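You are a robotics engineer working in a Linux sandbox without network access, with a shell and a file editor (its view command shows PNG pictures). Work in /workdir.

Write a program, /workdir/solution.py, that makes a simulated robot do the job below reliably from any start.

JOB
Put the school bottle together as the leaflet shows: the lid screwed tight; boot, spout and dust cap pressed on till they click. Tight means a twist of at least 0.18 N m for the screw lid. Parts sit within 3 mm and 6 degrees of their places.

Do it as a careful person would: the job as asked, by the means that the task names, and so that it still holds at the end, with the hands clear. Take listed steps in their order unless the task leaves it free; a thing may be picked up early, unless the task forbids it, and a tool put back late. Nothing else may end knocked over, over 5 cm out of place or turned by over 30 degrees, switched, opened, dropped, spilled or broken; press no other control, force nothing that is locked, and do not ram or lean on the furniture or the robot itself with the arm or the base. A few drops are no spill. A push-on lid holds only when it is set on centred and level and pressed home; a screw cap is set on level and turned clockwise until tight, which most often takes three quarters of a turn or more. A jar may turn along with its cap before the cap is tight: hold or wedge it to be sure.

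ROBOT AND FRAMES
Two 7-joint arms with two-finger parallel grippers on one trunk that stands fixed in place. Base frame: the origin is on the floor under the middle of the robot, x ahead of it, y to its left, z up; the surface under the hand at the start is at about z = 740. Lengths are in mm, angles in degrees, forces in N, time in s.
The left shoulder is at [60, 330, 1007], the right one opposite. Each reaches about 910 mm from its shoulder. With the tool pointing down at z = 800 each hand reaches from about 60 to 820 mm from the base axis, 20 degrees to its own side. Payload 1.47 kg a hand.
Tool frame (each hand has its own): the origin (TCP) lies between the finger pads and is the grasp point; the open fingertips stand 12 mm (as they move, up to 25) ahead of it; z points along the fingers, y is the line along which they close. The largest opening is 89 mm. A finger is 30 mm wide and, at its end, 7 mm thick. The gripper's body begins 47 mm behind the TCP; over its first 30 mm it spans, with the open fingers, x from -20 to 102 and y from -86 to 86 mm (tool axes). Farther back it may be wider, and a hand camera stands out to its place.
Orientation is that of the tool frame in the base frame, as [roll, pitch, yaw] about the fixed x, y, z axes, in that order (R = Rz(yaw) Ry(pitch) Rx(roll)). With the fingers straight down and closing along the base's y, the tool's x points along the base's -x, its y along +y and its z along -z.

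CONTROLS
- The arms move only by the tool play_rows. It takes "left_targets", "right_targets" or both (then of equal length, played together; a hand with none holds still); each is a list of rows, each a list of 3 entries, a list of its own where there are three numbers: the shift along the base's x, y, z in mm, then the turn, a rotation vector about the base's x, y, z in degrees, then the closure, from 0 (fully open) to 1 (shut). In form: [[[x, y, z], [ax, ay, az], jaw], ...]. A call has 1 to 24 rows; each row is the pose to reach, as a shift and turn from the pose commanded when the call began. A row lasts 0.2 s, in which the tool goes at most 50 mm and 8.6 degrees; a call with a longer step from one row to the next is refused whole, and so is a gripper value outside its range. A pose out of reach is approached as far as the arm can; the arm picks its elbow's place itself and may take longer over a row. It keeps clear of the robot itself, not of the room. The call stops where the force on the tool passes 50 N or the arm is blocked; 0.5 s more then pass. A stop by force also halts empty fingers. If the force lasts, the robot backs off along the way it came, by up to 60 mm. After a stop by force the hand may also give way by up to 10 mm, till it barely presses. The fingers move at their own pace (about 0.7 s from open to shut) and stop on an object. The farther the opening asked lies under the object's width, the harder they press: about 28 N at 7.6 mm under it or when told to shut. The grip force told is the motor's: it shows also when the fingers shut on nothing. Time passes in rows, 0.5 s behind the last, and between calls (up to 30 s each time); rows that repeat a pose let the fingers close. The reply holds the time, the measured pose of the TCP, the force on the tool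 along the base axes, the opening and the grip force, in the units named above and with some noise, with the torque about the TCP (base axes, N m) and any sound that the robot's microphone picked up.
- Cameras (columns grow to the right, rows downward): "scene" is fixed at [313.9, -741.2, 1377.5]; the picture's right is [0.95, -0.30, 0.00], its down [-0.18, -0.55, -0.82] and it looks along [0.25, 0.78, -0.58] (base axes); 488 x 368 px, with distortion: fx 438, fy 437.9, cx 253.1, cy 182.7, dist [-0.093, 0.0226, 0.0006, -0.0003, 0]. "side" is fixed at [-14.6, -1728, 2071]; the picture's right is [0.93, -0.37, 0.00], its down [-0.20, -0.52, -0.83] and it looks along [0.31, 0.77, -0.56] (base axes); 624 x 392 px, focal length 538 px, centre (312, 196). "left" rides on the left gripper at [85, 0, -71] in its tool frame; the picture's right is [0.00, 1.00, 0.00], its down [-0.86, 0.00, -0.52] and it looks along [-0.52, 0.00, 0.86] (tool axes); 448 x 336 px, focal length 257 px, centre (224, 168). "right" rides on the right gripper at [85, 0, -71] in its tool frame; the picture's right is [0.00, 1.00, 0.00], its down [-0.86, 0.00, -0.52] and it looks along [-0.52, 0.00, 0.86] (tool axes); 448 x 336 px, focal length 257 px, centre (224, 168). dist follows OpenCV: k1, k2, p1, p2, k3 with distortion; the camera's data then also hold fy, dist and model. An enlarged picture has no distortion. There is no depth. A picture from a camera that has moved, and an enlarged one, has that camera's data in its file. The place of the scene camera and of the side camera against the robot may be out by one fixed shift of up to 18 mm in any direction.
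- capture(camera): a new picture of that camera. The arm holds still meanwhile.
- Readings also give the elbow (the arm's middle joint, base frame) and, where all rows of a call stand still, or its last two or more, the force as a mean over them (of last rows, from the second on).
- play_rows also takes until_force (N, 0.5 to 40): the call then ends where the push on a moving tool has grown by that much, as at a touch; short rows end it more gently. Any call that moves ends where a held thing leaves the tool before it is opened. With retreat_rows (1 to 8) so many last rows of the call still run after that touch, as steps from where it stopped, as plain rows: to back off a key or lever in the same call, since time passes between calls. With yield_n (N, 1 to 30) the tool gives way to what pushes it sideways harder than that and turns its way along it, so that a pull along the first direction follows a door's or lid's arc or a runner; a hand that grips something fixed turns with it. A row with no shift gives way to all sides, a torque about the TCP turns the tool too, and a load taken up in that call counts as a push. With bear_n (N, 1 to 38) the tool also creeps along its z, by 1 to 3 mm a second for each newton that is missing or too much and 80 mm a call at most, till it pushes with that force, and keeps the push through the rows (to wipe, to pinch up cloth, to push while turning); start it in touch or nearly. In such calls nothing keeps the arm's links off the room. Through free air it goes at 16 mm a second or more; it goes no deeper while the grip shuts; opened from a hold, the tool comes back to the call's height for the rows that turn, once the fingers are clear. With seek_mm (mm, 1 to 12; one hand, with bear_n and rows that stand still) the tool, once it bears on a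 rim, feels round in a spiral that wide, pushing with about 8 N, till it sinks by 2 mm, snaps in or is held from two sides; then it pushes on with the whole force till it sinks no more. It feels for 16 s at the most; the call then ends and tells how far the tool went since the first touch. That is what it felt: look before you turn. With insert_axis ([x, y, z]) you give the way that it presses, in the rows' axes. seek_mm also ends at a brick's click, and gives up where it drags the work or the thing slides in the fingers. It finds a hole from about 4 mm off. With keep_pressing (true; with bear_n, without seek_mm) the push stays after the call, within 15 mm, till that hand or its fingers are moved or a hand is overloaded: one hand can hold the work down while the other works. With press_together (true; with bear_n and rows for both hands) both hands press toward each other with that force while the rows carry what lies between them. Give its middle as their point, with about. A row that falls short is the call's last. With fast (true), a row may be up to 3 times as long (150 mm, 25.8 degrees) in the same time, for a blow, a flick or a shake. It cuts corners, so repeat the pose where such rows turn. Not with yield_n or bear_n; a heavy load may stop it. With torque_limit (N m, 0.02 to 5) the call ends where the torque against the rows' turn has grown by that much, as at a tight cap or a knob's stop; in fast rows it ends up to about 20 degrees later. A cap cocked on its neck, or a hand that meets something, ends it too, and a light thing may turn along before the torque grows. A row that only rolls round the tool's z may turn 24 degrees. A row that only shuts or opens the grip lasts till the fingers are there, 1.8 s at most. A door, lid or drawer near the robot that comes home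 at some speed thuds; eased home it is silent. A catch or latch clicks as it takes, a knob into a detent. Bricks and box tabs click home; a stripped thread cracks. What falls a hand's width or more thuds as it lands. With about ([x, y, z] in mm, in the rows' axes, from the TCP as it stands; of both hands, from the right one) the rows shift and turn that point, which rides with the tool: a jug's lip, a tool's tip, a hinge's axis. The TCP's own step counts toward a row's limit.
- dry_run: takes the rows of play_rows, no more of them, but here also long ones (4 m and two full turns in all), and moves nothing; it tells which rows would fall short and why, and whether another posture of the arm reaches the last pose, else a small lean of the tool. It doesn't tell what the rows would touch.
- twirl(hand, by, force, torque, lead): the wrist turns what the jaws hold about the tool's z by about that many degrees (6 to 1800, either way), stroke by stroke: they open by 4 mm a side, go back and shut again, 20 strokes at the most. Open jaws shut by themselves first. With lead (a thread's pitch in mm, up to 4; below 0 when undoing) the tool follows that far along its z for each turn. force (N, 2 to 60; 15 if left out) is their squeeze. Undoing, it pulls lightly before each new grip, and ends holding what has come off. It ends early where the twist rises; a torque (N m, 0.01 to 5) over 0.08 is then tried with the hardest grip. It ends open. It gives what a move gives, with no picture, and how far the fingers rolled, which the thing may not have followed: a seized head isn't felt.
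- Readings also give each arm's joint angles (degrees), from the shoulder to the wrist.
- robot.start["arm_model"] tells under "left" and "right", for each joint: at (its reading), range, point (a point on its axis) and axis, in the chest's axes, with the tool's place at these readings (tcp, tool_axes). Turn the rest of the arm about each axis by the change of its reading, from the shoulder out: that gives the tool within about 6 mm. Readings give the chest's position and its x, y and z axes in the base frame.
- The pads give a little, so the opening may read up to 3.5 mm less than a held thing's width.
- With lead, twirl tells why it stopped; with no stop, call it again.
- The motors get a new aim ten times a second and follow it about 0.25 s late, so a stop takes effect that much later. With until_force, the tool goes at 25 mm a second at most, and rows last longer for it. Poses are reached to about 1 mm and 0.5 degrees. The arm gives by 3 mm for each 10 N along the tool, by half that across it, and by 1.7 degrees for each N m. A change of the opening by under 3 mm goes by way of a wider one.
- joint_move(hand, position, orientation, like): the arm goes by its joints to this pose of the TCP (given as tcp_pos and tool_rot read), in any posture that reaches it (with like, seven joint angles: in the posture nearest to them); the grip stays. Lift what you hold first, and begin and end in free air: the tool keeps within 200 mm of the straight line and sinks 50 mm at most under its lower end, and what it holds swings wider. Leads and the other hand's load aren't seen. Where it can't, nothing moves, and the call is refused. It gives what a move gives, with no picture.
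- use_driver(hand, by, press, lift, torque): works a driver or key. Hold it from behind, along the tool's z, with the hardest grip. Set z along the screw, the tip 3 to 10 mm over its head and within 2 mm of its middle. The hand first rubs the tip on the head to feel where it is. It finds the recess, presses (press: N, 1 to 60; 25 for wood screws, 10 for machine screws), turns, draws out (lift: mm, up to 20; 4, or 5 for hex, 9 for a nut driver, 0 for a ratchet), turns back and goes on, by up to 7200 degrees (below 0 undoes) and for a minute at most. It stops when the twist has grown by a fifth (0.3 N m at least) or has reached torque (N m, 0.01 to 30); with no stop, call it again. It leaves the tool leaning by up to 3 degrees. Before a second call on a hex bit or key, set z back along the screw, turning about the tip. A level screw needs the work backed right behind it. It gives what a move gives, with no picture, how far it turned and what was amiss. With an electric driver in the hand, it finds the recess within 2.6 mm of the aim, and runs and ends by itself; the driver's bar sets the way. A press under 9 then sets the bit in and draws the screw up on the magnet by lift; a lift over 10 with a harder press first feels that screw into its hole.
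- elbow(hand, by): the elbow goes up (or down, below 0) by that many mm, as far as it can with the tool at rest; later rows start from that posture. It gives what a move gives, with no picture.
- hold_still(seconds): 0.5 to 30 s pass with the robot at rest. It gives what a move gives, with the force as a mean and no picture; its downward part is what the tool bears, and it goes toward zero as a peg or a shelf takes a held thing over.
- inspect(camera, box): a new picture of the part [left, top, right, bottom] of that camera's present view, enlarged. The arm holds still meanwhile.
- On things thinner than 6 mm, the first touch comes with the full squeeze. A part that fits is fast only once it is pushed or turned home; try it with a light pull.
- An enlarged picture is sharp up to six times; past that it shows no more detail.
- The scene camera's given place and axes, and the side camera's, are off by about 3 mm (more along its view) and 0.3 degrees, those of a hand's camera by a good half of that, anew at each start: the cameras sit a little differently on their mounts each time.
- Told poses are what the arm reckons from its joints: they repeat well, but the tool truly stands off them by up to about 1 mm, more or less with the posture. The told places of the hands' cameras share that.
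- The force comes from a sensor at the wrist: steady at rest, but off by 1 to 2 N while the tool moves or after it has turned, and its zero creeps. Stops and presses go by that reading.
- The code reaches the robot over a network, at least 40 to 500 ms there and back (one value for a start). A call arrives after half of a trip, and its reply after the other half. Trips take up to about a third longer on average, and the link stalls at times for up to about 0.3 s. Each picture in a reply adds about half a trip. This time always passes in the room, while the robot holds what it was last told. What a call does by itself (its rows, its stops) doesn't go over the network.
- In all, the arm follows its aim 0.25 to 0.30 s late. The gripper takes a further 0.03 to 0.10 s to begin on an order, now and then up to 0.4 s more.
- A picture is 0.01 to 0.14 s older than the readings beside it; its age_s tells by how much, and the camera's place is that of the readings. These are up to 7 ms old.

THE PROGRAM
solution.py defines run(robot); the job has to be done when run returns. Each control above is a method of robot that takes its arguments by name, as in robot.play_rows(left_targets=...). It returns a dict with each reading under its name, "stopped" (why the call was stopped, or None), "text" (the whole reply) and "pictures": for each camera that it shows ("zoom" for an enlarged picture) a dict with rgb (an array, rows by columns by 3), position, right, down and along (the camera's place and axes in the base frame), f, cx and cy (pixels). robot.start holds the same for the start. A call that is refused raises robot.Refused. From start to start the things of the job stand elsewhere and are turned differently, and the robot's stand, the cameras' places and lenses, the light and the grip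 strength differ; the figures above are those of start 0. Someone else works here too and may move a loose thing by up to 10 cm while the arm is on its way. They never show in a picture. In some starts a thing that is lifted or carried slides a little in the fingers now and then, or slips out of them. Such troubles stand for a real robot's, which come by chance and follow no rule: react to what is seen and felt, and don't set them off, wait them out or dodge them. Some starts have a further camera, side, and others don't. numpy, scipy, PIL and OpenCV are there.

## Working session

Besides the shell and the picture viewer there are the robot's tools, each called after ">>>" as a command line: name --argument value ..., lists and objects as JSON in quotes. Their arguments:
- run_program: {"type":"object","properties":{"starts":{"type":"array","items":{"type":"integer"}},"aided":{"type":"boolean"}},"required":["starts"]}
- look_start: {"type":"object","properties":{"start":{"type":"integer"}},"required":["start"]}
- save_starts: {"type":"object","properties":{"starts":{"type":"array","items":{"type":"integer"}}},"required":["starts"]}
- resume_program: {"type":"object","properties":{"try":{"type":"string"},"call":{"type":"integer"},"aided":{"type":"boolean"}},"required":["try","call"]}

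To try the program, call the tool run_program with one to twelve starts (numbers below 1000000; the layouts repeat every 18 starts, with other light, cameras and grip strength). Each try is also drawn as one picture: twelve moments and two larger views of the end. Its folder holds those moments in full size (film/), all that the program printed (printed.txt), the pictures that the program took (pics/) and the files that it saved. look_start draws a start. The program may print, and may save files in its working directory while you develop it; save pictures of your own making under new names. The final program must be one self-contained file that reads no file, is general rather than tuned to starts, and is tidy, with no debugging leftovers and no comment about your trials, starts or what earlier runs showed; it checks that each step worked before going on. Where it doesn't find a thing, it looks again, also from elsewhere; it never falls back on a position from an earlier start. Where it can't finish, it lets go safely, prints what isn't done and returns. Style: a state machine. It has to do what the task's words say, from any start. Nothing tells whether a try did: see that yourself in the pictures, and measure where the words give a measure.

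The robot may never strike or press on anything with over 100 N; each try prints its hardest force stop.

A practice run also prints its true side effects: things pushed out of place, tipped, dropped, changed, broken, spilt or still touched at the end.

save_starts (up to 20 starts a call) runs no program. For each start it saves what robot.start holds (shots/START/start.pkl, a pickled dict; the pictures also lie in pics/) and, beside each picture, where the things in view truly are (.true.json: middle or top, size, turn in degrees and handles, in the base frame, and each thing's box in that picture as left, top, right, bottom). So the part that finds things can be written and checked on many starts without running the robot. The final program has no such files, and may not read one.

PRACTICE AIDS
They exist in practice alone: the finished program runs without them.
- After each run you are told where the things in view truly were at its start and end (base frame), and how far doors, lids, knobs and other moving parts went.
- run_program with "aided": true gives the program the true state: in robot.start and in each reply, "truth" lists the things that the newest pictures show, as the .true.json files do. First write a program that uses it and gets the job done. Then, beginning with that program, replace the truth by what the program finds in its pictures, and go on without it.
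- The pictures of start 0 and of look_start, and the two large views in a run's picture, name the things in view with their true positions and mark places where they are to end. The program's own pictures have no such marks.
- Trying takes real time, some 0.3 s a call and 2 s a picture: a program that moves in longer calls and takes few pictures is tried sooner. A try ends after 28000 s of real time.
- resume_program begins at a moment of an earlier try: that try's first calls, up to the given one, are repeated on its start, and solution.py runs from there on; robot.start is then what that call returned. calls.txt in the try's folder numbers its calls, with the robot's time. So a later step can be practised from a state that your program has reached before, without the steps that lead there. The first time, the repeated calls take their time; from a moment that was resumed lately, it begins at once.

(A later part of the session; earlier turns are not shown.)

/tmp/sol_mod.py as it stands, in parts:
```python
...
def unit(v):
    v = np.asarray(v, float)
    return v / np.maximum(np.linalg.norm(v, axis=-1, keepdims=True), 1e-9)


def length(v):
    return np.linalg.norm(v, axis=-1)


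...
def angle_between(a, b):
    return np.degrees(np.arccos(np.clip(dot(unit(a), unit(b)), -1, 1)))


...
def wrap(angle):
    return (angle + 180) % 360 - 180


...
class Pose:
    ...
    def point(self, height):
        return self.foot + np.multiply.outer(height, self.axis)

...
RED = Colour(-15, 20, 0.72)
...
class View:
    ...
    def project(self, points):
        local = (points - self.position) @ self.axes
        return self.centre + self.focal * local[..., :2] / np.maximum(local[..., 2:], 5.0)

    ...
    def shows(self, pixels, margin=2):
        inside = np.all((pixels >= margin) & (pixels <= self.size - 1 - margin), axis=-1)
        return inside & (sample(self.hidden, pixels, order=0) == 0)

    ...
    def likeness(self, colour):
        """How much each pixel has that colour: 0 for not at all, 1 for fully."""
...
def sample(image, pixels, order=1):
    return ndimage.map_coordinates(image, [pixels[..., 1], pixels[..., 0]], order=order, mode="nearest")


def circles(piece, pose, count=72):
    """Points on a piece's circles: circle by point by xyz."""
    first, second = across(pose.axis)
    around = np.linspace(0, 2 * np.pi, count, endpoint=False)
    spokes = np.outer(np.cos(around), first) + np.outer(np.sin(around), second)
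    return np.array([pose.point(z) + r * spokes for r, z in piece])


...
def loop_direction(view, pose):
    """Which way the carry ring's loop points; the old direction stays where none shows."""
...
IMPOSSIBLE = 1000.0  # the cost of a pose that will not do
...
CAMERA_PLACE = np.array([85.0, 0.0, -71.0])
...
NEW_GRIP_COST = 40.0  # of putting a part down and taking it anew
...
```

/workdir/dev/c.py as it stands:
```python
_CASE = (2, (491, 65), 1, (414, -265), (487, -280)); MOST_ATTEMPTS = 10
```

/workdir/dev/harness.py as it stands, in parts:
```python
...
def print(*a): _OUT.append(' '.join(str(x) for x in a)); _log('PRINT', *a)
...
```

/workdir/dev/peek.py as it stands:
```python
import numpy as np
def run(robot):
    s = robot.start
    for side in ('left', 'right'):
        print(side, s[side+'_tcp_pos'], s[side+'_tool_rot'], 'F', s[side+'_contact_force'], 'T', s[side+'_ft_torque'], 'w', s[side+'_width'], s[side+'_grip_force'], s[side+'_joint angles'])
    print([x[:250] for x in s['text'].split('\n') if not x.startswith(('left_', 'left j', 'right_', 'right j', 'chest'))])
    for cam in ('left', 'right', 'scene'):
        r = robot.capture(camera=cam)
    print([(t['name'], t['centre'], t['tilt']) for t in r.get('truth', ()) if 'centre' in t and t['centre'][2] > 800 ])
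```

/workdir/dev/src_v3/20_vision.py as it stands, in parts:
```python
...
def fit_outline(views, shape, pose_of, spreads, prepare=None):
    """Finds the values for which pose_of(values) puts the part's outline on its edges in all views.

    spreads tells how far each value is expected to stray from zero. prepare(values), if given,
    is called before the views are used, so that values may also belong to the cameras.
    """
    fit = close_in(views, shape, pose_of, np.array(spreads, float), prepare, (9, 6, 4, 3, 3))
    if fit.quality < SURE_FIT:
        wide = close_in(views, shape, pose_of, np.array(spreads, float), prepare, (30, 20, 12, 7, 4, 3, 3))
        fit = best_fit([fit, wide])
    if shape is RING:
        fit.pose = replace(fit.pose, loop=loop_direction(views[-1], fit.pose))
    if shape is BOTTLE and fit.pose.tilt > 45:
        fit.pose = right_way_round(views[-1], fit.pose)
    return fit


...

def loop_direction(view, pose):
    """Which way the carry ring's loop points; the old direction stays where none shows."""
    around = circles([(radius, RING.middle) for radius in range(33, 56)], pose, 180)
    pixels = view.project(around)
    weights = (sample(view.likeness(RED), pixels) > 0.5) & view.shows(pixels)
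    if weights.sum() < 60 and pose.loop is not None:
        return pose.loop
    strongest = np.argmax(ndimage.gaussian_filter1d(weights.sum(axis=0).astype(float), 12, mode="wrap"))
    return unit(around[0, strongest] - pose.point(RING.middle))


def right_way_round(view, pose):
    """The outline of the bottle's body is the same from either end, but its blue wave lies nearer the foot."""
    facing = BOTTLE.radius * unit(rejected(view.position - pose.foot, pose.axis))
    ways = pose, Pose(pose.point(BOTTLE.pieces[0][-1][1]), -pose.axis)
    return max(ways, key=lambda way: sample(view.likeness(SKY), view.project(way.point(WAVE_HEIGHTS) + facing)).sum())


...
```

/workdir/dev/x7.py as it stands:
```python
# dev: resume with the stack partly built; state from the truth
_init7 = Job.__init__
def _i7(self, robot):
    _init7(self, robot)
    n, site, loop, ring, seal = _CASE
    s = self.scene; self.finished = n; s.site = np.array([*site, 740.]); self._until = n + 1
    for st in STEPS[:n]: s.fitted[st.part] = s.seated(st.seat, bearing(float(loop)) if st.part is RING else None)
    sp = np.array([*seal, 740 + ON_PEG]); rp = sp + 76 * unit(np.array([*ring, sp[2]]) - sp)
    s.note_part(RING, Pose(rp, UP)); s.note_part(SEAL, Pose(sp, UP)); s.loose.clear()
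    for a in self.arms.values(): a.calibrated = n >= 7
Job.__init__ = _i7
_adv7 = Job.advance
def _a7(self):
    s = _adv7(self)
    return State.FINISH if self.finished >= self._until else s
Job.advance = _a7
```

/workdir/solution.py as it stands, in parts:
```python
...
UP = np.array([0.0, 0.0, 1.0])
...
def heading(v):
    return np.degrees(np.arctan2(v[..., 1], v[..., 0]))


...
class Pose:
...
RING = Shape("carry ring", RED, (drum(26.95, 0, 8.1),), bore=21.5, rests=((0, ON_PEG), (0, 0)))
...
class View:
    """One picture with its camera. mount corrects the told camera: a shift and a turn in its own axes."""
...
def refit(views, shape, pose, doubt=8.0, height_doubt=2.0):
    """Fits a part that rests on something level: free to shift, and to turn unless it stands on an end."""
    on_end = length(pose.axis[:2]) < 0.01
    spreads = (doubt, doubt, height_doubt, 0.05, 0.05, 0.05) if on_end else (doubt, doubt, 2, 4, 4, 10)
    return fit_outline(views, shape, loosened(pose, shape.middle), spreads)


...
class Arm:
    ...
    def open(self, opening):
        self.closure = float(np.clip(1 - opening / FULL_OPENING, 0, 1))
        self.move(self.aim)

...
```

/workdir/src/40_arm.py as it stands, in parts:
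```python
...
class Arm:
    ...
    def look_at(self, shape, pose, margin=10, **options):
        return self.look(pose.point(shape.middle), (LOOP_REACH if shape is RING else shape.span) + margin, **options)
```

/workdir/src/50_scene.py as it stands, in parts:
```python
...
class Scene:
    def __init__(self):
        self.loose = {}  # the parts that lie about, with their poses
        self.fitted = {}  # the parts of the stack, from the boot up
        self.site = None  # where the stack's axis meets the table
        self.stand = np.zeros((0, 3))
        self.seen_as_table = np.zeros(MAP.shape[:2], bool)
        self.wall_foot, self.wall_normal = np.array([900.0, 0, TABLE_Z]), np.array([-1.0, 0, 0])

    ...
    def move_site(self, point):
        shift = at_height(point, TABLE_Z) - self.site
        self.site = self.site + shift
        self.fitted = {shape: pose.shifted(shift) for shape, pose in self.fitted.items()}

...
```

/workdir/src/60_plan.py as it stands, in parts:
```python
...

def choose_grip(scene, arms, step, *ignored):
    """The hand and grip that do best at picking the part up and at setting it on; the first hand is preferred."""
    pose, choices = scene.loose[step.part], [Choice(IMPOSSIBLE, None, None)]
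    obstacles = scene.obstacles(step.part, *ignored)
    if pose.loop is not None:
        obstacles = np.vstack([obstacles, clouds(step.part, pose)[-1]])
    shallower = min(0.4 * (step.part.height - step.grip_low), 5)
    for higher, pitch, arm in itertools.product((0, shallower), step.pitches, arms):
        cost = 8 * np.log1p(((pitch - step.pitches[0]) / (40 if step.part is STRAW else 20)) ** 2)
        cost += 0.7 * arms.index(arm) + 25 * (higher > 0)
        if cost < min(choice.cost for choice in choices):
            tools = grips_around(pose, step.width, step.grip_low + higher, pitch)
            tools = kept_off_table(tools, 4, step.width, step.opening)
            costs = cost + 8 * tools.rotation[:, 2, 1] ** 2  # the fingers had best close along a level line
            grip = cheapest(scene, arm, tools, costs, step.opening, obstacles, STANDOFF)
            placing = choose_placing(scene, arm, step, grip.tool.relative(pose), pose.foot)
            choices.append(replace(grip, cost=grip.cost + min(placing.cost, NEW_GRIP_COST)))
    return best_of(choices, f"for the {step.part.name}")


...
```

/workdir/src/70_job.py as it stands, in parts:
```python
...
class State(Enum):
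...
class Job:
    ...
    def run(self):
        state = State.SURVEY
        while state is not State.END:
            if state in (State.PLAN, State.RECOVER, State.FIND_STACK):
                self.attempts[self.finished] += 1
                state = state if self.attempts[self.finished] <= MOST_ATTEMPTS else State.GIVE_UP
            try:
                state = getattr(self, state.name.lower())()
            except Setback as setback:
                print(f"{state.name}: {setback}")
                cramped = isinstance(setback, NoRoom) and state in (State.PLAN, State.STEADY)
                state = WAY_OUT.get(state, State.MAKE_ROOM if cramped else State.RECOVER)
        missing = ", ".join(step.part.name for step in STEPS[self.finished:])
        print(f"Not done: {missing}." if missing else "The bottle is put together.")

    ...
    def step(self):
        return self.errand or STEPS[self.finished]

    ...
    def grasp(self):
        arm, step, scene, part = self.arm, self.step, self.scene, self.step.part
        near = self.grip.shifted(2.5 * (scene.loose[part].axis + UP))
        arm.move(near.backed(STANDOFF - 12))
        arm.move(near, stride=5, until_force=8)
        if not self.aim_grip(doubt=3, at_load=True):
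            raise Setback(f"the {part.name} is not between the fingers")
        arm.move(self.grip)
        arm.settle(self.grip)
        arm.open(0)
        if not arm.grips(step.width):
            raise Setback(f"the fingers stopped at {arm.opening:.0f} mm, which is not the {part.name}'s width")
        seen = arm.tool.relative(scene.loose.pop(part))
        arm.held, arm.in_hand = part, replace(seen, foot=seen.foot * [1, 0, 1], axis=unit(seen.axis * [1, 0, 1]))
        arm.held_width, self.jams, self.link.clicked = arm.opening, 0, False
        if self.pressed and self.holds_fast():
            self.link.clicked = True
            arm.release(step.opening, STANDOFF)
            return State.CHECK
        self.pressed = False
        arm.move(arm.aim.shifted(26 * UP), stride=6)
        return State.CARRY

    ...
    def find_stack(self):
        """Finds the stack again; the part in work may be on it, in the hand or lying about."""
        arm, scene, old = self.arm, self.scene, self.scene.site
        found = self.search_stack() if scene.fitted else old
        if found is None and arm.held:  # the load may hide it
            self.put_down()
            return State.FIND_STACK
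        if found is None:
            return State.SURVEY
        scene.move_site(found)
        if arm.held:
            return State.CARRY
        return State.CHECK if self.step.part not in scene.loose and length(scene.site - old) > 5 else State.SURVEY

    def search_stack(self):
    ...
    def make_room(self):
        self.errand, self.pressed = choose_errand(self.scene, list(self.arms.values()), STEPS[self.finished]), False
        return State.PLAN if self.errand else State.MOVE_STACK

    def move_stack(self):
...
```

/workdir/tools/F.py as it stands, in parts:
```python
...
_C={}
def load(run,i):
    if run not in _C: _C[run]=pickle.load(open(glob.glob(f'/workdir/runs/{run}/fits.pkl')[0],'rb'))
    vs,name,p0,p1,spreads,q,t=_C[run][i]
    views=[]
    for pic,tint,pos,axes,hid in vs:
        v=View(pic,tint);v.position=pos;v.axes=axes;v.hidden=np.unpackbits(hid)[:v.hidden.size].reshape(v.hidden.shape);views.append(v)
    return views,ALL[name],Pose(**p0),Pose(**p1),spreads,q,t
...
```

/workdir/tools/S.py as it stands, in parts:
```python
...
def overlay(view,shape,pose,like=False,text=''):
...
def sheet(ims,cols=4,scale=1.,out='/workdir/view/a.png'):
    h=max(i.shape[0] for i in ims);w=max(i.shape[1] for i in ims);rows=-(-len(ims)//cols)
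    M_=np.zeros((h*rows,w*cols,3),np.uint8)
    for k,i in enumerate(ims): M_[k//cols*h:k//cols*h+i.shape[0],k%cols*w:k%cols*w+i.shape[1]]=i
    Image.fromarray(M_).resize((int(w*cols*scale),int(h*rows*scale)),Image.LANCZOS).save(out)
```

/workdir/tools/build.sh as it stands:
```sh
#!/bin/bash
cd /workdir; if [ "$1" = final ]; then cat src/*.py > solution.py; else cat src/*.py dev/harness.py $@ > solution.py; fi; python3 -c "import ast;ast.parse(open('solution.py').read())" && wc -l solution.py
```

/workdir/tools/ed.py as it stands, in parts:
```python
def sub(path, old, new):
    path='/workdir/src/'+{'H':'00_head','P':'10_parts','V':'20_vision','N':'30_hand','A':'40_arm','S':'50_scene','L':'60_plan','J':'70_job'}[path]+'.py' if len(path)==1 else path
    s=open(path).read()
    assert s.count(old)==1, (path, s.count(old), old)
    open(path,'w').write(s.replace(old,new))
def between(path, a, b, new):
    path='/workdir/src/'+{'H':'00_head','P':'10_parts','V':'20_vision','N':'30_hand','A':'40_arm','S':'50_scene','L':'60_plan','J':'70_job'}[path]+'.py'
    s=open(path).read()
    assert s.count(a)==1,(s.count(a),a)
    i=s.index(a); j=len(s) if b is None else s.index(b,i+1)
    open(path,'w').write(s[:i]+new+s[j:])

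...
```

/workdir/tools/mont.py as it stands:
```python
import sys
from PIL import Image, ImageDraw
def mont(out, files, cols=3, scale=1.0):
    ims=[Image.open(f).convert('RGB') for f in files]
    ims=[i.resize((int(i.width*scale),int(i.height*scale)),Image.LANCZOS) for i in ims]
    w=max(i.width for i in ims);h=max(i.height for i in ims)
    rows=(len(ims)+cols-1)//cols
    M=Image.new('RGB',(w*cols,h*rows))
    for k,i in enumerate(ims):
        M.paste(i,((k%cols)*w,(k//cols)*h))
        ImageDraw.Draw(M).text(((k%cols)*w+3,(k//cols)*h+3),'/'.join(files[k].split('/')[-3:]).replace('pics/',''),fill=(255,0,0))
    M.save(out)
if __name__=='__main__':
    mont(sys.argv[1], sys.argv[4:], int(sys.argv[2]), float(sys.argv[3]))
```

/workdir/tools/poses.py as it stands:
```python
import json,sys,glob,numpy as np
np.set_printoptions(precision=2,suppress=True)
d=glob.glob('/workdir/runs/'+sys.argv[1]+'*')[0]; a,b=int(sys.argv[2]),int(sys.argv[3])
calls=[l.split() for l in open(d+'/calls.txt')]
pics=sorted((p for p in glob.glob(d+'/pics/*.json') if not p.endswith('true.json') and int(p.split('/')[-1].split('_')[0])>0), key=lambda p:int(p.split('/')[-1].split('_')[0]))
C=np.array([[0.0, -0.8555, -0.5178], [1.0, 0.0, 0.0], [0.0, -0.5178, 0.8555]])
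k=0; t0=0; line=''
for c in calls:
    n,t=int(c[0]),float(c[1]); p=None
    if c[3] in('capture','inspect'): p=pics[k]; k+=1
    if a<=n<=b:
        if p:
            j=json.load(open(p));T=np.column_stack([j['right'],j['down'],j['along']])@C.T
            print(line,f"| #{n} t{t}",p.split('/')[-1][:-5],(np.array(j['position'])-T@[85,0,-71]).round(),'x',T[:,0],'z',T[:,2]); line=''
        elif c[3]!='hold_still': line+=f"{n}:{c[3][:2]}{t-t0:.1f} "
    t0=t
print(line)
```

View /workdir/view/a.png

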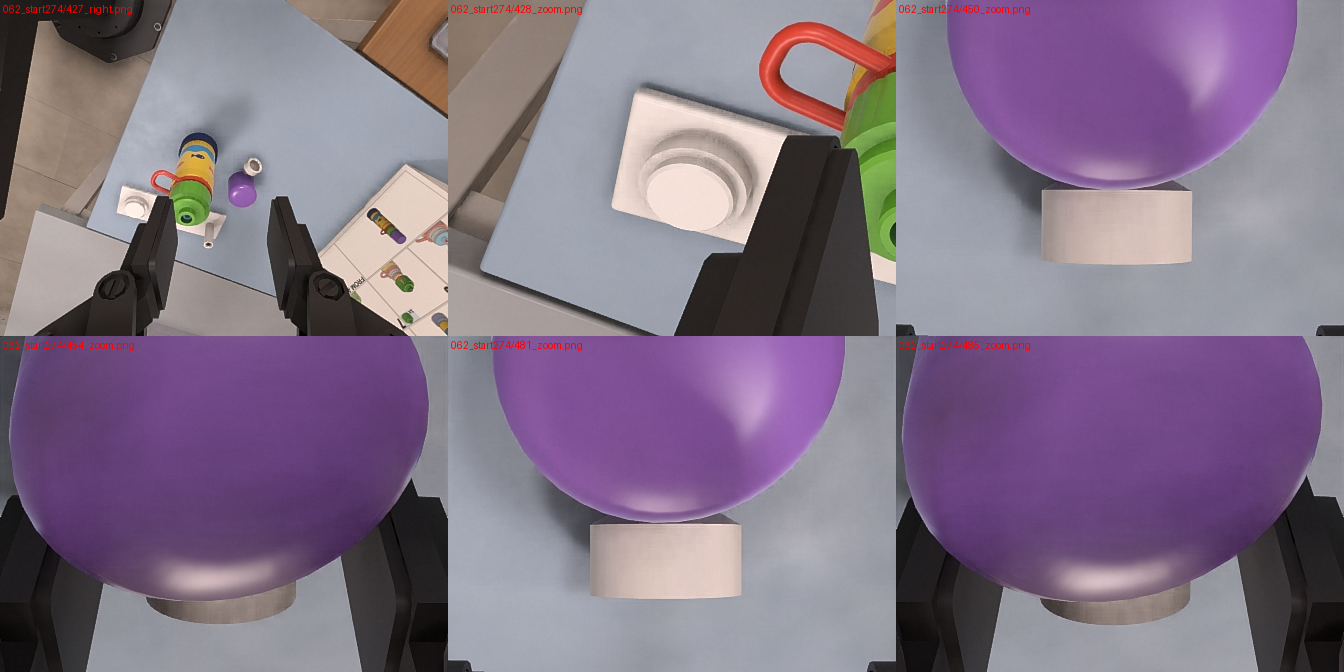

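```bash
cd /workdir; python3 tools/poses.py 062_start277 130 275
```

```text
130:pl1.0 131:pl1.0 132:pl1.1 133:pl1.0 134:pl1.0 135:pl1.0 136:pl1.0 137:pl1.1 138:pl1.0 139:pl1.0 140:pl1.0 141:pl1.1 142:pl1.0 143:pl1.0 144:pl1.1 145:pl1.0 146:pl1.0 147:pl1.2 148:pl1.0 149:pl1.9 150:pl1.2  | #152 t230.0 182_zoom [409. 170. 945.] x [-0.94 -0.34  0.01] z [-0. -0. -1.]
153:pl1.3  | #155 t232.9 185_zoom [470. 205. 946.] x [-0.87 -0.5   0.01] z [-0.01 -0.   -1.  ]
156:pl1.8 157:pl3.2 158:pl1.4  | #160 t240.9 191_zoom [ 450. -106.  850.] x [-1.   -0.   -0.01] z [ 0.01  0.   -1.  ]
161:pl1.9 162:pl3.3  | #164 t247.7 195_zoom [ 449. -108.  784.] x [-1.   -0.   -0.01] z [ 0.01  0.   -1.  ]
165:pl1.1 166:pl2.0 167:pl1.8 168:pl5.3 169:pl2.0  | #171 t261.5 203_zoom [360. 160. 935.] x [ 0.98  0.17 -0.01] z [-0.01  0.   -1.  ]
172:pl2.1  | #174 t265.1 206_zoom [409. 169. 934.] x [ 0.98  0.17 -0.  ] z [-0. -0. -1.]
175:pl2.0 176:pl1.1 177:pl1.0 178:pl1.0 179:pl1.1 180:pl1.0 181:pl1.0 182:pl1.0 183:pl1.1 184:pl1.0 185:pl1.0 186:pl1.0 187:pl1.0 188:pl1.1 189:pl1.0 190:pl1.0 191:pl1.0 192:pl1.0 193:pl1.0 194:pl1.0 195:pl1.0 196:pl1.3 197:pl1.0 198:pl1.8 199:pl1.0  | #201 t294.2 235_zoom [409. 169. 945.] x [ 0.98  0.18 -0.  ] z [-0.  0. -1.]
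202:pl1.4  | #204 t297.2 238_zoom [339. 169. 945.] x [ 1.  0. -0.] z [-0.  0. -1.]
205:pl1.5 206:pl2.6 207:pl1.5  | #209 t304.4 244_zoom [580. 102. 849.] x [ 0.39 -0.92 -0.01] z [-0.01  0.01 -1.  ]
210:pl1.2 211:pl1.0 212:pl1.0 213:pl1.8 214:pl2.0  | #216 t313.0 251_left [ 466.  127. 1039.] x [ 0.34 -0.94  0.  ] z [ 0. -0. -1.]
217:pl1.6  | #219 t316.2 254_left [ 376.   80. 1040.] x [ 0.17 -0.98 -0.  ] z [-0.  0. -1.]
 | #220 t316.7 255_zoom [ 376.   80. 1040.] x [ 0.17 -0.98 -0.  ] z [-0.  0. -1.]
221:pl1.6 222:pl5.2 223:pl1.1  | #225 t326.1 261_left [ 520.  230. 1099.] x [-0.  1.  0.] z [ 0.  0. -1.]
 | #226 t326.6 262_zoom [ 520.  230. 1099.] x [-0.  1.  0.] z [ 0.  0. -1.]
 | #227 t327.1 263_zoom [ 520.  230. 1099.] x [-0.  1.  0.] z [ 0.  0. -1.]
 | #228 t327.8 264_zoom [ 520.  230. 1099.] x [-0.  1.  0.] z [ 0.  0. -1.]
 | #229 t329.2 265_zoom [ 520.  230. 1099.] x [-0.  1.  0.] z [ 0.  0. -1.]
 | #230 t330.2 266_zoom [ 520.  230. 1099.] x [-0.  1.  0.] z [ 0.  0. -1.]
231:pl3.1 232:pl1.2 233:pl3.8  | #235 t339.9 271_right [ 519. -271. 1100.] x [ 0. -1. -0.] z [-0.  0. -1.]
236:pl2.7 237:pl3.2 238:pl1.6  | #240 t349.0 277_zoom [513. 181. 848.] x [ 0.94 -0.32 -0.12] z [-0.12  0.04 -0.99]
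241:pl1.3 242:pl3.2  | #244 t355.1 281_zoom [503. 185. 785.] x [ 0.93 -0.33 -0.13] z [-0.12  0.05 -0.99]
245:pl1.2 246:pl1.0 247:pl1.0 248:pl1.0 249:pl1.8 250:pl1.5 251:pl2.3  | #253 t366.5 291_right [ 465.  127. 1041.] x [ 0.34 -0.94  0.  ] z [ 0. -0. -1.]
254:pl1.8  | #256 t369.9 294_right [ 391.   84. 1041.] x [ 0.34 -0.94  0.  ] z [ 0. -0. -1.]
 | #257 t370.4 295_zoom [ 391.   84. 1041.] x [ 0.34 -0.94  0.  ] z [ 0. -0. -1.]
258:pl4.8 259:pl1.0 260:pl2.7  | #262 t380.4 301_left [ 521.  230. 1100.] x [ 0.  1. -0.] z [ 0. -0. -1.]
 | #263 t381.0 302_zoom [ 521.  230. 1100.] x [ 0.  1. -0.] z [ 0. -0. -1.]
 | #264 t381.5 303_zoom [ 521.  230. 1100.] x [ 0.  1. -0.] z [ 0. -0. -1.]
 | #265 t382.2 304_zoom [ 521.  230. 1100.] x [ 0.  1. -0.] z [ 0. -0. -1.]
 | #266 t383.2 305_zoom [ 521.  230. 1100.] x [ 0.  1. -0.] z [ 0. -0. -1.]
 | #267 t384.0 306_zoom [ 521.  230. 1100.] x [ 0.  1. -0.] z [ 0. -0. -1.]
268:pl4.0 269:pl2.2 270:pl3.2  | #272 t395.0 311_right [ 520. -271. 1100.] x [-0. -1.  0.] z [-0. -0. -1.]
273:pl2.8 274:pl3.3 275:pl1.6 
```

```bash
cd /workdir; python3 tools/poses.py 062_start277 275 325 | grep -v "1100\.\]"; P=runs/062_start277/pics; ls $P | grep png | sed -n '/311_/,$p' | head -20 | tr '\n' ' '; python3 tools/mont.py view/a.png 3 1 $P/261_left.png $P/277_zoom.png $P/281_zoom.png $P/301_left.png $P/317_zoom.png $P/321_zoom.png; cp dev/peek.py solution.py
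```

```text
275:pl1.6  | #277 t404.3 317_zoom [513. 182. 847.] x [ 0.94 -0.32 -0.13] z [-0.12  0.04 -0.99]
278:pl1.2 279:pl3.2  | #281 t410.3 321_zoom [501. 185. 783.] x [ 0.94 -0.32 -0.13] z [-0.13  0.04 -0.99]
282:pl1.2 283:pl1.1 284:pl1.0 285:pl1.0 286:pl1.8 287:pl2.5 288:pl2.2  | #290 t422.7 331_right [ 465.  127. 1040.] x [ 0.35 -0.94  0.  ] z [ 0. -0. -1.]
291:pl2.4  | #293 t426.7 334_right [ 390.   84. 1040.] x [ 0.35 -0.94  0.  ] z [ 0. -0. -1.]
 | #294 t427.2 335_zoom [ 390.   84. 1040.] x [ 0.35 -0.94  0.  ] z [ 0. -0. -1.]
 | #295 t427.7 336_zoom [ 390.   84. 1040.] x [ 0.35 -0.94  0.  ] z [ 0. -0. -1.]
296:pl4.1 297:el1.3 298:pl1.8 299:pl2.8  | #301 t439.3 342_left [ 521.  229. 1099.] x [-0.    1.    0.01] z [ 0.    0.01 -1.  ]
 | #302 t439.8 343_zoom [ 521.  229. 1099.] x [-0.    1.    0.01] z [ 0.    0.01 -1.  ]
 | #303 t440.3 344_zoom [ 521.  229. 1099.] x [-0.    1.    0.01] z [ 0.    0.01 -1.  ]
 | #304 t440.9 345_zoom [ 521.  229. 1099.] x [-0.    1.    0.01] z [ 0.    0.01 -1.  ]
 | #305 t442.0 346_zoom [ 521.  229. 1099.] x [-0.    1.    0.01] z [ 0.    0.01 -1.  ]
 | #306 t442.8 347_zoom [ 521.  229. 1099.] x [-0.    1.    0.01] z [ 0.    0.01 -1.  ]
312:pl1.8 313:pl4.0 314:pl1.4  | #316 t461.2 358_zoom [513. 181. 850.] x [ 0.94 -0.33 -0.13] z [-0.12  0.04 -0.99]
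317:pl2.0 318:pl3.2  | #320 t468.0 362_zoom [502. 184. 783.] x [ 0.94 -0.33 -0.13] z [-0.12  0.04 -0.99]
321:pl1.2 322:pl1.0 323:pl1.0 324:pl1.1 325:pl1.8 
311_right.png 317_zoom.png 321_zoom.png 331_right.png 334_right.png 335_zoom.png 336_zoom.png 342_left.png 343_zoom.png 344_zoom.png 345_zoom.png 346_zoom.png 347_zoom.png 353_right.png 358_zoom.png 362_zoom.png 372_right.png 375_right.png 376_zoom.png 377_zoom.png 
```

View /workdir/view/a.png

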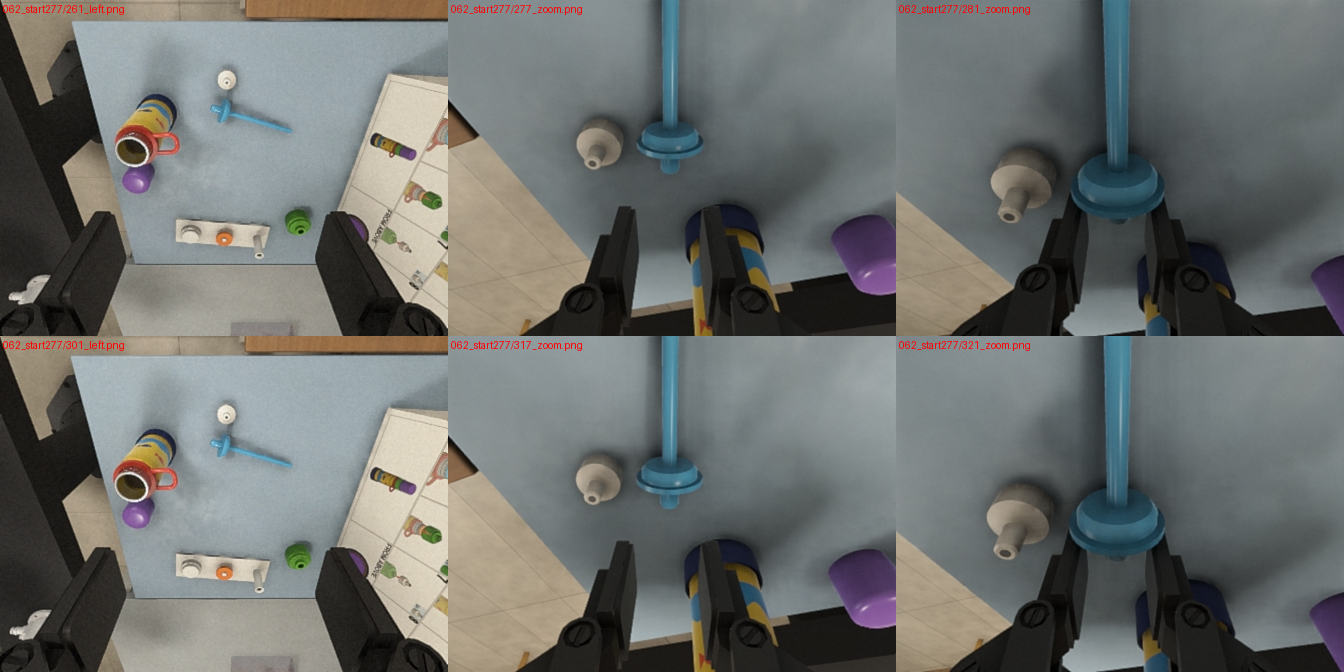

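>>> resume_program --try "062_start277" --call 245 --aided true

```text
start 277: the program ran to its end; ended at 358 s after 3 calls; force stops 0; side effects: sb ring is still touched; picture: runs/063_start277/film.png
truly, at the start (base frame, mm): bottle boot middle [491.0, 42.0, 753.0], turned 83.0 degrees; carry ring middle [435.0, -106.0, 762.0], turned 174.0 degrees; drinking straw middle [608.0, 34.0, 753.0], turned -144.0 degrees; sealing ring middle [523.0, -116.0, 760.0], turned 84.0 degrees; school bottle middle [670.0, 237.0, 813.0], turned 154.0 degrees; screw lid middle [682.0, -73.0, 761.0], turned -71.0 degrees; drinking spout middle [531.0, 197.0, 755.0], turned 2.0 degrees; dust cap middle [361.0, 51.0, 764.0], turned -52.0 degrees; drying stand middle [518.0, -115.0, 770.0], turned -96.0 degrees; plait tassel middle [673.0, 422.0, 754.0], turned -90.0 degrees; moon ornament middle [666.0, 500.0, 750.0], turned -90.0 degrees; jewellery tray middle [713.0, 455.0, 745.0], turned -90.0 degrees; large head jewel middle [753.0, 415.0, 750.0], turned -90.0 degrees
truly, at the end (base frame, mm): bottle boot middle [409.0, 169.0, 753.0], turned -106.0 degrees; carry ring middle [425.0, 171.0, 873.0], turned 3.0 degrees; drinking straw middle [572.0, 160.0, 753.0], turned 74.0 degrees; sealing ring middle [523.0, -116.0, 760.0], turned 84.0 degrees; school bottle middle [410.0, 170.0, 819.0], turned -95.0 degrees; screw lid middle [682.0, -73.0, 761.0], turned -71.0 degrees; drinking spout middle [526.0, 226.0, 755.0], turned -22.0 degrees; dust cap middle [361.0, 51.0, 764.0], turned -52.0 degrees; plait tassel middle [673.0, 422.0, 754.0], turned -90.0 degrees; drying stand middle [518.0, -115.0, 770.0], turned -96.0 degrees; large head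 jewel middle [753.0, 415.0, 750.0], turned -90.0 degrees; jewellery tray middle [713.0, 455.0, 745.0], turned -90.0 degrees; moon ornament middle [666.0, 500.0, 750.0], turned -90.0 degrees; bottle leaflet middle [866.0, 19.0, 873.0], turned -93.0 degrees; medium medallion middle [758.0, 500.0, 750.0], turned -90.0 degrees
left [299.7, 469.2, 1079.6] [-179.9, -0.1, 130.2] F [0.1, -0.2, 0.1] T [0.12, -0.05, 0.13] w 88.9 0.0 [-22.6, -39.4, -5.0, 132.2, -3.2, 87.2, 103.8]
right [505.1, 184.8, 784.2] [-179.9, 7.1, -19.8] F [1.0, 0.6, 7.7] T [-0.08, 0.39, -0.02] w 28.8 0.0 [31.5, 61.3, 29.5, 58.9, -20.6, 67.5, 75.8]
['clock: 356.3']
[('carry ring', [425.0, 171.0, 873.0], 8), ('school bottle', [410.0, 170.0, 819.0], 1), ('bottle leaflet', [866.0, 19.0, 873.0], 0)]
```

```bash
cd /workdir; cp dev/final_v7.py solution.py; cat > tools/t23.py <<'E'
from F import *
def pic(run,n,tint=None):
    p=json.load(open(f'/workdir/runs/{run}/pics/{n}.json'));p['rgb']=np.array(Image.open(f'/workdir/runs/{run}/pics/{n}.png').convert('RGB'));return View(p,tint)
run='062_start277'; w=pic(run,'261_left'); tint=w.tint
ims=[]
for n in ('235_zoom','238_zoom','255_zoom'):
    v=pic(run,n,tint)
    f=refit([v],RING,Pose(np.array([409,169,866.8]),UP))
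    print(n,f.quality,f.pose, heading(f.pose.loop))
    ims.append(overlay(v,RING,f.pose))
sheet(ims,cols=3,scale=1)
E
cd tools; cat S.py | head -40; python3 t23.py
```

```text
import glob,sys,types
_src=''.join(open(f).read() for f in sorted(glob.glob('/workdir/src/*.py')))
open('/tmp/sol_mod.py','w').write(_src);sys.path.insert(0,'/tmp')
from sol_mod import *
import sol_mod as M
import pickle,time,json
from PIL import Image
np.set_printoptions(precision=2,suppress=True,linewidth=200)
SH={'bottle boot':BOOT,'carry ring':RING,'sealing ring':SEAL,'screw lid':LID,'drinking spout':SPOUT,'dust cap':CAP,'drinking straw':STRAW,'school bottle':BOTTLE}
def overlay(view,shape,pose,like=False,text=''):
    im=view.rgb.astype(np.uint8).copy()
    if like: im=np.repeat((view.likeness(shape.colour)*255).astype(np.uint8)[...,None],3,2)
    if pose is not None:
        pts,n=outline(view,shape,pose)
        if len(pts):
            px=view.project(pts);off,ok=find_edges(view,shape.colour,px,n,3)
            for p,o,k in zip(px,off,ok): cv2.circle(im,tuple(int(round(x)) for x in p),1,(0,255,0) if k and abs(o)<1.6 else (255,0,0),-1)
    cv2.putText(im,text,(3,14),0,.5,(255,0,0),1)
    return im
def sheet(ims,cols=4,scale=1.,out='/workdir/view/a.png'):
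    h=max(i.shape[0] for i in ims);w=max(i.shape[1] for i in ims);rows=-(-len(ims)//cols)
    M_=np.zeros((h*rows,w*cols,3),np.uint8)
    for k,i in enumerate(ims): M_[k//cols*h:k//cols*h+i.shape[0],k%cols*w:k%cols*w+i.shape[1]]=i
    Image.fromarray(M_).resize((int(w*cols*scale),int(h*rows*scale)),Image.LANCZOS).save(out)
235_zoom 0.6275862068965518 Pose(foot=array([408.97, 170.27, 865.83]), axis=array([ 0., -0.,  1.]), loop=array([ 1.  ,  0.07, -0.  ])) 4.000000000002628
238_zoom 1.0 Pose(foot=array([409.04, 170.39, 865.74]), axis=array([-0., -0.,  1.]), loop=array([-1.,  0., -0.])) 180.0
255_zoom 0.625 Pose(foot=array([411.79, 169.89, 866.33]), axis=array([-0.,  0.,  1.]), loop=array([1.  , 0.07, 0.  ])) 4.000000000006872
```

View /workdir/view/a.png

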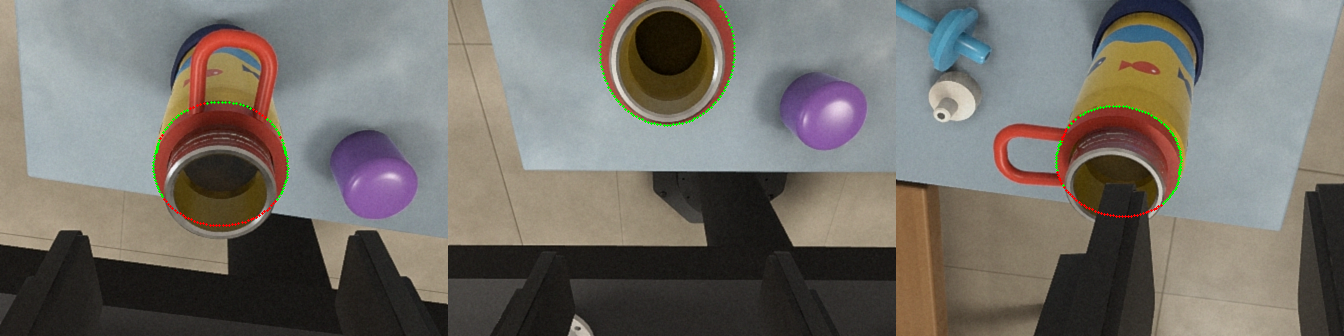

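```bash
cd /workdir/tools; cat > t24.py <<'E'
from F import *
import os
def score(view,pose):
    around = circles([(radius, RING.middle) for radius in range(33, 56)], pose, 180)
    pixels = view.project(around)
    w = (sample(view.likeness(RED), pixels) > 0.5) & view.shows(pixels)
    s=ndimage.gaussian_filter1d(w.sum(axis=0).astype(float), 12, mode="wrap")
    k=np.argmax(s); h=heading(around[0]-pose.point(RING.middle))
    far=np.abs(wrap(h-h[k]))>80
    return f"{h[k]:5.0f} {s[k]:.1f}/{s[far].max():.1f}"
n=0
for f in sorted(glob.glob('/workdir/runs/*/fits.pkl'))[-70:]:
    run=f.split('/')[-2]
    try: D=pickle.load(open(f,'rb'))
    except Exception: continue
    import F; F._C.clear(); F._C[run]=D
    out=[]
    for i,d in enumerate(D):
        if d[1]=='carry ring' and d[5]>0.55:
            views,sh,p0,p1,sp,q,t=load(run,i)
            out.append(('S' if p1.foot[2]>800 else '')+'['+' ,'.join(score(v,p1) for v in views)+']')
    if out and n<24: print(run,' '.join(out[-5:])); n+=1
E
timeout 550 python3 t24.py
```

```text
035_start122 [  142 8.5/0.2] [  144 7.0/0.1] [  146 7.3/0.1] S[ -176 11.9/4.0] S[ -174 7.3/0.2 , -176 8.0/0.1]
035_start123 [  180 8.8/0.2] [  180 6.9/0.1] [ -178 7.3/0.1] S[  180 10.7/0.3] S[  178 6.3/0.1 ,  178 5.8/0.1]
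035_start124 [  178 8.0/0.2] [  176 6.9/0.1] [  176 7.1/0.1] S[  176 6.9/0.1] S[  178 6.8/0.1 ,  150 0.1/0.0]
035_start125 [ -180 8.7/0.9] [ -180 6.9/0.1] [ -180 7.0/0.1] S[   -0 6.9/0.1] S[   -0 6.8/0.1 ,  180 0.0/0.0]
035_start126 [ -168 7.0/0.1] [ -168 7.1/0.1] [ -170 7.5/0.1] S[ -178 10.3/0.9] S[ -176 8.6/0.5 , -178 6.9/0.1]
035_start127 [  164 7.8/0.1] [  164 7.1/0.1] [  164 7.5/0.1] S[   24 7.4/0.1] S[   26 5.9/0.5 ,   24 6.8/0.1]
035_start128 [  168 6.9/0.1] [  170 7.2/0.1] [  170 7.7/0.1] S[  180 10.5/0.5] S[  176 7.7/0.5 ,  180 6.4/0.1]
035_start129 [  180 6.9/0.1] [  180 7.0/0.1] [  180 7.6/0.1] S[  178 11.2/3.8] S[  180 7.6/0.4 ,  180 6.3/0.1]
035_start130 [ -172 7.0/0.1] [ -170 7.1/0.1] [ -170 7.7/0.1] S[ -178 10.7/0.3] S[  178 6.5/0.3 ,  180 6.3/0.1]
035_start131 [ -118 7.5/0.1] [ -118 6.8/0.1] [ -118 7.4/0.1] S[    8 6.8/0.2] S[   10 6.6/0.1 ,  180 0.0/0.0]
035_start132 [ -164 5.3/0.2] [ -174 7.1/0.1] [ -172 7.5/0.1] S[ -176 9.9/1.5] S[  176 9.0/0.5 ,  178 7.6/0.1]
036_start125 [  180 8.4/0.1] [  180 7.0/0.1] [ -180 7.2/0.1] S[   -0 6.7/0.2] S[   -0 6.6/0.1 ,  180 0.0/0.0]
036_start133 [  174 8.5/0.1] [  174 6.9/0.1] [  174 6.9/0.1] S[ -178 6.2/0.1] S[ -178 6.7/0.1 ,  154 0.1/0.0]
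036_start134 [ -166 7.2/0.1] [ -166 7.1/0.1] [ -164 7.3/0.1] S[  174 13.2/3.9] S[ -178 6.3/0.5 , -176 6.3/0.1]
036_start135 [ -180 6.9/0.1] [  180 7.1/0.1] [ -178 7.4/0.1] S[  180 8.0/0.2] S[  178 6.1/0.5 ,  180 6.5/0.1]
036_start136 [ -174 8.0/0.1] [ -174 7.0/0.1] [ -174 7.3/0.1] S[ -176 9.9/0.2] S[ -176 6.5/0.4 , -176 6.5/0.1]
036_start137 [  172 8.7/0.2] [  172 7.0/0.1] [  172 7.1/0.1] S[ -178 6.8/0.1] S[ -178 6.8/0.2 ,  162 1.9/0.0]
036_start138 [ -156 8.2/0.2] [ -158 7.1/0.1] [ -156 7.3/0.1] S[ -176 10.2/0.3] S[  178 7.6/0.5 , -178 8.6/0.1]
036_start139 [ -166 6.9/0.1] [ -166 7.0/0.1] [ -166 7.1/0.1] S[    6 6.4/0.1] S[    6 6.9/0.1 ,   90 0.0/0.0]
036_start140 [  144 8.3/0.1] [  144 6.7/0.1] [  144 7.0/0.1] S[  176 6.6/0.1] S[  176 6.8/0.1 , -164 1.8/0.0]
036_start141 [  180 8.8/0.2] [  180 7.1/0.1] [ -178 7.6/0.1] S[  176 11.3/1.1] S[  178 7.0/0.4 ,  180 5.9/0.1]
036_start142 [  178 8.2/0.1] [  176 6.9/0.1] [  176 7.1/0.1] S[  176 6.8/0.1] S[  178 6.9/0.1 ,  152 0.1/0.0]
036_start143 [ -180 8.7/0.2] [ -180 7.0/0.1] [ -180 7.1/0.1] S[   -0 6.7/0.1] S[   -0 6.7/0.1 ,  180 0.0/0.0]
037_start105 [  180 8.6/0.1] [  180 7.1/0.1] [ -180 7.1/0.1] S[  180 6.8/0.1] S[  180 6.6/0.1 ,  160 2.4/0.0]
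```

```bash
cd /workdir/tools; cp -r ../src ../dev/src_v7; cat > e.py <<'E'
from ed import *
sub(V,"loop=loop_direction(views[-1], fit.pose))","loop=loop_direction(views, fit.pose))")
between(V,"def loop_direction(view, pose):","def right_way_round",'''def loop_direction(views, pose):
    """Which way the carry ring's loop points; the old direction stays unless most of the loop shows."""
    around = circles([(radius, RING.middle) for radius in range(33, 56)], pose, 180)
    red = np.zeros(around.shape[:2], bool)
    for view in views:
        pixels = view.project(around)
        red |= (sample(view.likeness(RED), pixels) > 0.5) & view.shows(pixels)
    amounts = ndimage.gaussian_filter1d(red.sum(axis=0).astype(float), 12, mode="wrap")
    if amounts.max() < 4.5 and pose.loop is not None:
        return pose.loop
    return unit(around[0, np.argmax(amounts)] - pose.point(RING.middle))


''')
sub(S,'''        self.stand = np.zeros((0, 3))
''','''        self.stand = np.zeros((0, 3))
        self.missed_grips = []  # tool poses at which the part in work could not be taken
''')
sub(L,'''def choose_grip(scene, arms, step, *ignored):''','''def view_blocked(tools, point, obstacles):
    """Whether something stands between the hand's camera and a point."""
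    sight_lines = np.linspace(point, tools.position + tools.rotation @ CAMERA_PLACE, 30)[4:]
    return KDTree(obstacles).query(sight_lines, distance_upper_bound=6)[0].min(axis=0) < 5


def repetition(tools, missed_grips):
    """A cost for poses like one that has failed; after two such failures they will not do."""
    misses = sum((length(tools.position - grip.position) < 20) & (angle_between(tools.x, grip.x) < 40)
                 for grip in missed_grips)
    return np.select([misses > 1, misses > 0], [IMPOSSIBLE, NEW_GRIP_COST / 2])


def choose_grip(scene, arms, step, *ignored):''')
sub(L,'''close along a level line
''','''close along a level line
            costs += NEW_GRIP_COST / 2 * view_blocked(tools, pose.point(step.part.middle), obstacles)
            costs += repetition(tools, [] if ignored else scene.missed_grips)
''')
sub(J,'''                print(f"{state.name}: {setback}")
''','''                print(f"{state.name}: {setback}")
                if state in (State.APPROACH, State.GRASP) and not self.arm.held:
                    self.scene.missed_grips.append(self.grip)
''')
sub(J,'''        arm.held_width, self.jams, self.link.clicked = arm.opening, 0, False
''','''        arm.held_width, self.jams, self.link.clicked = arm.opening, 0, False
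        scene.missed_grips.clear()
''')
sub(J,'''STEPS[self.finished]), False
        return State.PLAN if self.errand''','''STEPS[self.finished]), False
        self.scene.missed_grips.clear()
        return State.PLAN if self.errand''')
sub(J,'''        scene.move_site(found)
''','''        scene.move_site(found)
        if RING in scene.fitted:
            ring = scene.fitted[RING]
            scene.fitted[RING] = replace(ring, loop=loop_direction([self.look_at(RING, ring)], ring))
''')
E
cat ed.py; python3 e.py; cd ..; git diff --stat 2>/dev/null; diff -r dev/src_v7 src | head -120; tools/build.sh final; python3 tools/lint.py
```

```text
def sub(path, old, new):
    path='/workdir/src/'+{'H':'00_head','P':'10_parts','V':'20_vision','N':'30_hand','A':'40_arm','S':'50_scene','L':'60_plan','J':'70_job'}[path]+'.py' if len(path)==1 else path
    s=open(path).read()
    assert s.count(old)==1, (path, s.count(old), old)
    open(path,'w').write(s.replace(old,new))
def between(path, a, b, new):
    path='/workdir/src/'+{'H':'00_head','P':'10_parts','V':'20_vision','N':'30_hand','A':'40_arm','S':'50_scene','L':'60_plan','J':'70_job'}[path]+'.py'
    s=open(path).read()
    assert s.count(a)==1,(s.count(a),a)
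    i=s.index(a); j=len(s) if b is None else s.index(b,i+1)
    open(path,'w').write(s[:i]+new+s[j:])

H,P,V,N,A,S,L,J='HPVNASLJ'
diff -r dev/src_v7/20_vision.py src/20_vision.py
191c191
<         fit.pose = replace(fit.pose, loop=loop_direction(views[-1], fit.pose))
---
>         fit.pose = replace(fit.pose, loop=loop_direction(views, fit.pose))
287,288c287,288
< def loop_direction(view, pose):
<     """Which way the carry ring's loop points; the old direction stays where none shows."""
---
> def loop_direction(views, pose):
>     """Which way the carry ring's loop points; the old direction stays unless most of the loop shows."""
290,292c290,295
<     pixels = view.project(around)
<     weights = (sample(view.likeness(RED), pixels) > 0.5) & view.shows(pixels)
<     if weights.sum() < 60 and pose.loop is not None:
---
>     red = np.zeros(around.shape[:2], bool)
>     for view in views:
>         pixels = view.project(around)
>         red |= (sample(view.likeness(RED), pixels) > 0.5) & view.shows(pixels)
>     amounts = ndimage.gaussian_filter1d(red.sum(axis=0).astype(float), 12, mode="wrap")
>     if amounts.max() < 4.5 and pose.loop is not None:
294,295c297
<     strongest = np.argmax(ndimage.gaussian_filter1d(weights.sum(axis=0).astype(float), 12, mode="wrap"))
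<     return unit(around[0, strongest] - pose.point(RING.middle))
---
>     return unit(around[0, np.argmax(amounts)] - pose.point(RING.middle))
diff -r dev/src_v7/50_scene.py src/50_scene.py
35a36
>         self.missed_grips = []  # tool poses at which the part in work could not be taken
diff -r dev/src_v7/60_plan.py src/60_plan.py
83a84,96
> def view_blocked(tools, point, obstacles):
>     """Whether something stands between the hand's camera and a point."""
>     sight_lines = np.linspace(point, tools.position + tools.rotation @ CAMERA_PLACE, 30)[4:]
>     return KDTree(obstacles).query(sight_lines, distance_upper_bound=6)[0].min(axis=0) < 5
> 
> 
> def repetition(tools, missed_grips):
>     """A cost for poses like one that has failed; after two such failures they will not do."""
>     misses = sum((length(tools.position - grip.position) < 20) & (angle_between(tools.x, grip.x) < 40)
>                  for grip in missed_grips)
>     return np.select([misses > 1, misses > 0], [IMPOSSIBLE, NEW_GRIP_COST / 2])
> 
> 
97a111,112
>             costs += NEW_GRIP_COST / 2 * view_blocked(tools, pose.point(step.part.middle), obstacles)
>             costs += repetition(tools, [] if ignored else scene.missed_grips)
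diff -r dev/src_v7/70_job.py src/70_job.py
64a65,66
>                 if state in (State.APPROACH, State.GRASP) and not self.arm.held:
>                     self.scene.missed_grips.append(self.grip)
231a234
>         scene.missed_grips.clear()
509a513,515
>         if RING in scene.fitted:
>             ring = scene.fitted[RING]
>             scene.fitted[RING] = replace(ring, loop=loop_direction([self.look_at(RING, ring)], ring))
547a554
>         self.scene.missed_grips.clear()
1939 solution.py
never loaded: ['_', '__getitem__', '__init__']
triple blanks 0
[(1353, '    def run(self):'), (1938, 'def run(robot):'), (1939, '    Job(robot).run()')]
```

```bash
cd /workdir; sed -i 's/CAMERA_PLACE, 30)\[4:\]/CAMERA_PLACE, 30)[5:]/' src/60_plan.py; cp dev/peek.py solution.py
```

```text
(no output)
```

>>> resume_program --try "062_start274" --call 384 --aided true

```text
start 274: the program ran to its end; ended at 560 s after 3 calls; force stops 0; side effects: none; picture: runs/064_start274/film.png
truly, at the start (base frame, mm): bottle boot middle [472.0, -43.0, 753.0], turned 139.0 degrees; carry ring middle [407.0, -211.0, 762.0], turned -171.0 degrees; drinking straw middle [696.0, -98.0, 753.0], turned 158.0 degrees; sealing ring middle [495.0, -197.0, 760.0], turned 99.0 degrees; school bottle middle [752.0, -250.0, 813.0], turned -86.0 degrees; screw lid middle [638.0, 123.0, 761.0], turned -106.0 degrees; drinking spout middle [605.0, 8.0, 755.0], turned -143.0 degrees; dust cap middle [572.0, -66.0, 764.0], turned 174.0 degrees; drying stand middle [490.0, -197.0, 770.0], turned -81.0 degrees
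truly, at the end (base frame, mm): bottle boot middle [473.0, -43.0, 753.0], turned 137.0 degrees; carry ring middle [459.0, -42.0, 871.0], turned 178.0 degrees; drinking straw middle [473.0, -44.0, 837.0], turned 156.0 degrees; sealing ring middle [474.0, -44.0, 896.0], turned 149.0 degrees; school bottle middle [473.0, -43.0, 818.0], turned 44.0 degrees; screw lid middle [473.0, -43.0, 897.0], turned -170.0 degrees; drinking spout middle [566.0, -28.0, 751.0], turned 111.0 degrees; dust cap middle [573.0, -67.0, 764.0], turned 175.0 degrees; drying stand middle [490.0, -197.0, 770.0], turned -81.0 degrees
left [300.1, 470.4, 1080.1] [-180.0, 0.1, -69.8] F [-0.4, 0.3, -0.1] T [-0.04, -0.05, 0.01] w 68.8 0.0 [-48.9, -40.4, 12.3, 132.0, 7.9, 87.7, -109.5]
right [452.7, 76.9, 1067.5] [-179.9, -0.2, 119.6] F [-0.1, -0.6, -0.2] T [0.09, -0.03, 0.0] w 45.6 0.1 [24.9, 19.9, 27.3, 77.0, -8.8, 85.2, -68.1]
['3.80 times; it has an f, cx and cy of its own']
[('carry ring', [459.0, -42.0, 871.0], 0), ('drinking straw', [473.0, -44.0, 837.0], 0), ('sealing ring', [474.0, -44.0, 896.0], 0), ('school bottle', [473.0, -43.0, 818.0], 0), ('screw lid', [473.0, -43.0, 897.0], 0)]
```

```bash
cd /workdir; echo "_CASE = (6, (473,-43), 178, (420,-209), (495,-197)); MOST_ATTEMPTS = 16" > dev/c.py; tools/build.sh dev/c.py dev/x7.py
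```

```text
2015 solution.py
```

>>> resume_program --try "062_start274" --call 384 --aided true

```text
start 274: the program ran to its end; ended at 850 s after 194 calls; force stops 0; side effects: none; picture: runs/065_start274/film.png
truly, at the start (base frame, mm): bottle boot middle [472.0, -43.0, 753.0], turned 139.0 degrees; carry ring middle [407.0, -211.0, 762.0], turned -171.0 degrees; drinking straw middle [696.0, -98.0, 753.0], turned 158.0 degrees; sealing ring middle [495.0, -197.0, 760.0], turned 99.0 degrees; school bottle middle [752.0, -250.0, 813.0], turned -86.0 degrees; screw lid middle [638.0, 123.0, 761.0], turned -106.0 degrees; drinking spout middle [605.0, 8.0, 755.0], turned -143.0 degrees; dust cap middle [572.0, -66.0, 764.0], turned 174.0 degrees; drying stand middle [490.0, -197.0, 770.0], turned -81.0 degrees
truly, at the end (base frame, mm): bottle boot middle [473.0, -44.0, 753.0], turned 137.0 degrees; carry ring middle [459.0, -43.0, 871.0], turned 178.0 degrees; school bottle middle [473.0, -44.0, 818.0], turned 44.0 degrees; screw lid middle [473.0, -44.0, 897.0], turned -169.0 degrees; drinking spout middle [473.0, -44.0, 924.0], turned 77.0 degrees; dust cap middle [573.0, -69.0, 764.0], turned 175.0 degrees
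GRASP: the spout has slipped; RECOVER: stopped in row 1 (right hand): the held thing left the tool; Not done: dust cap.
```

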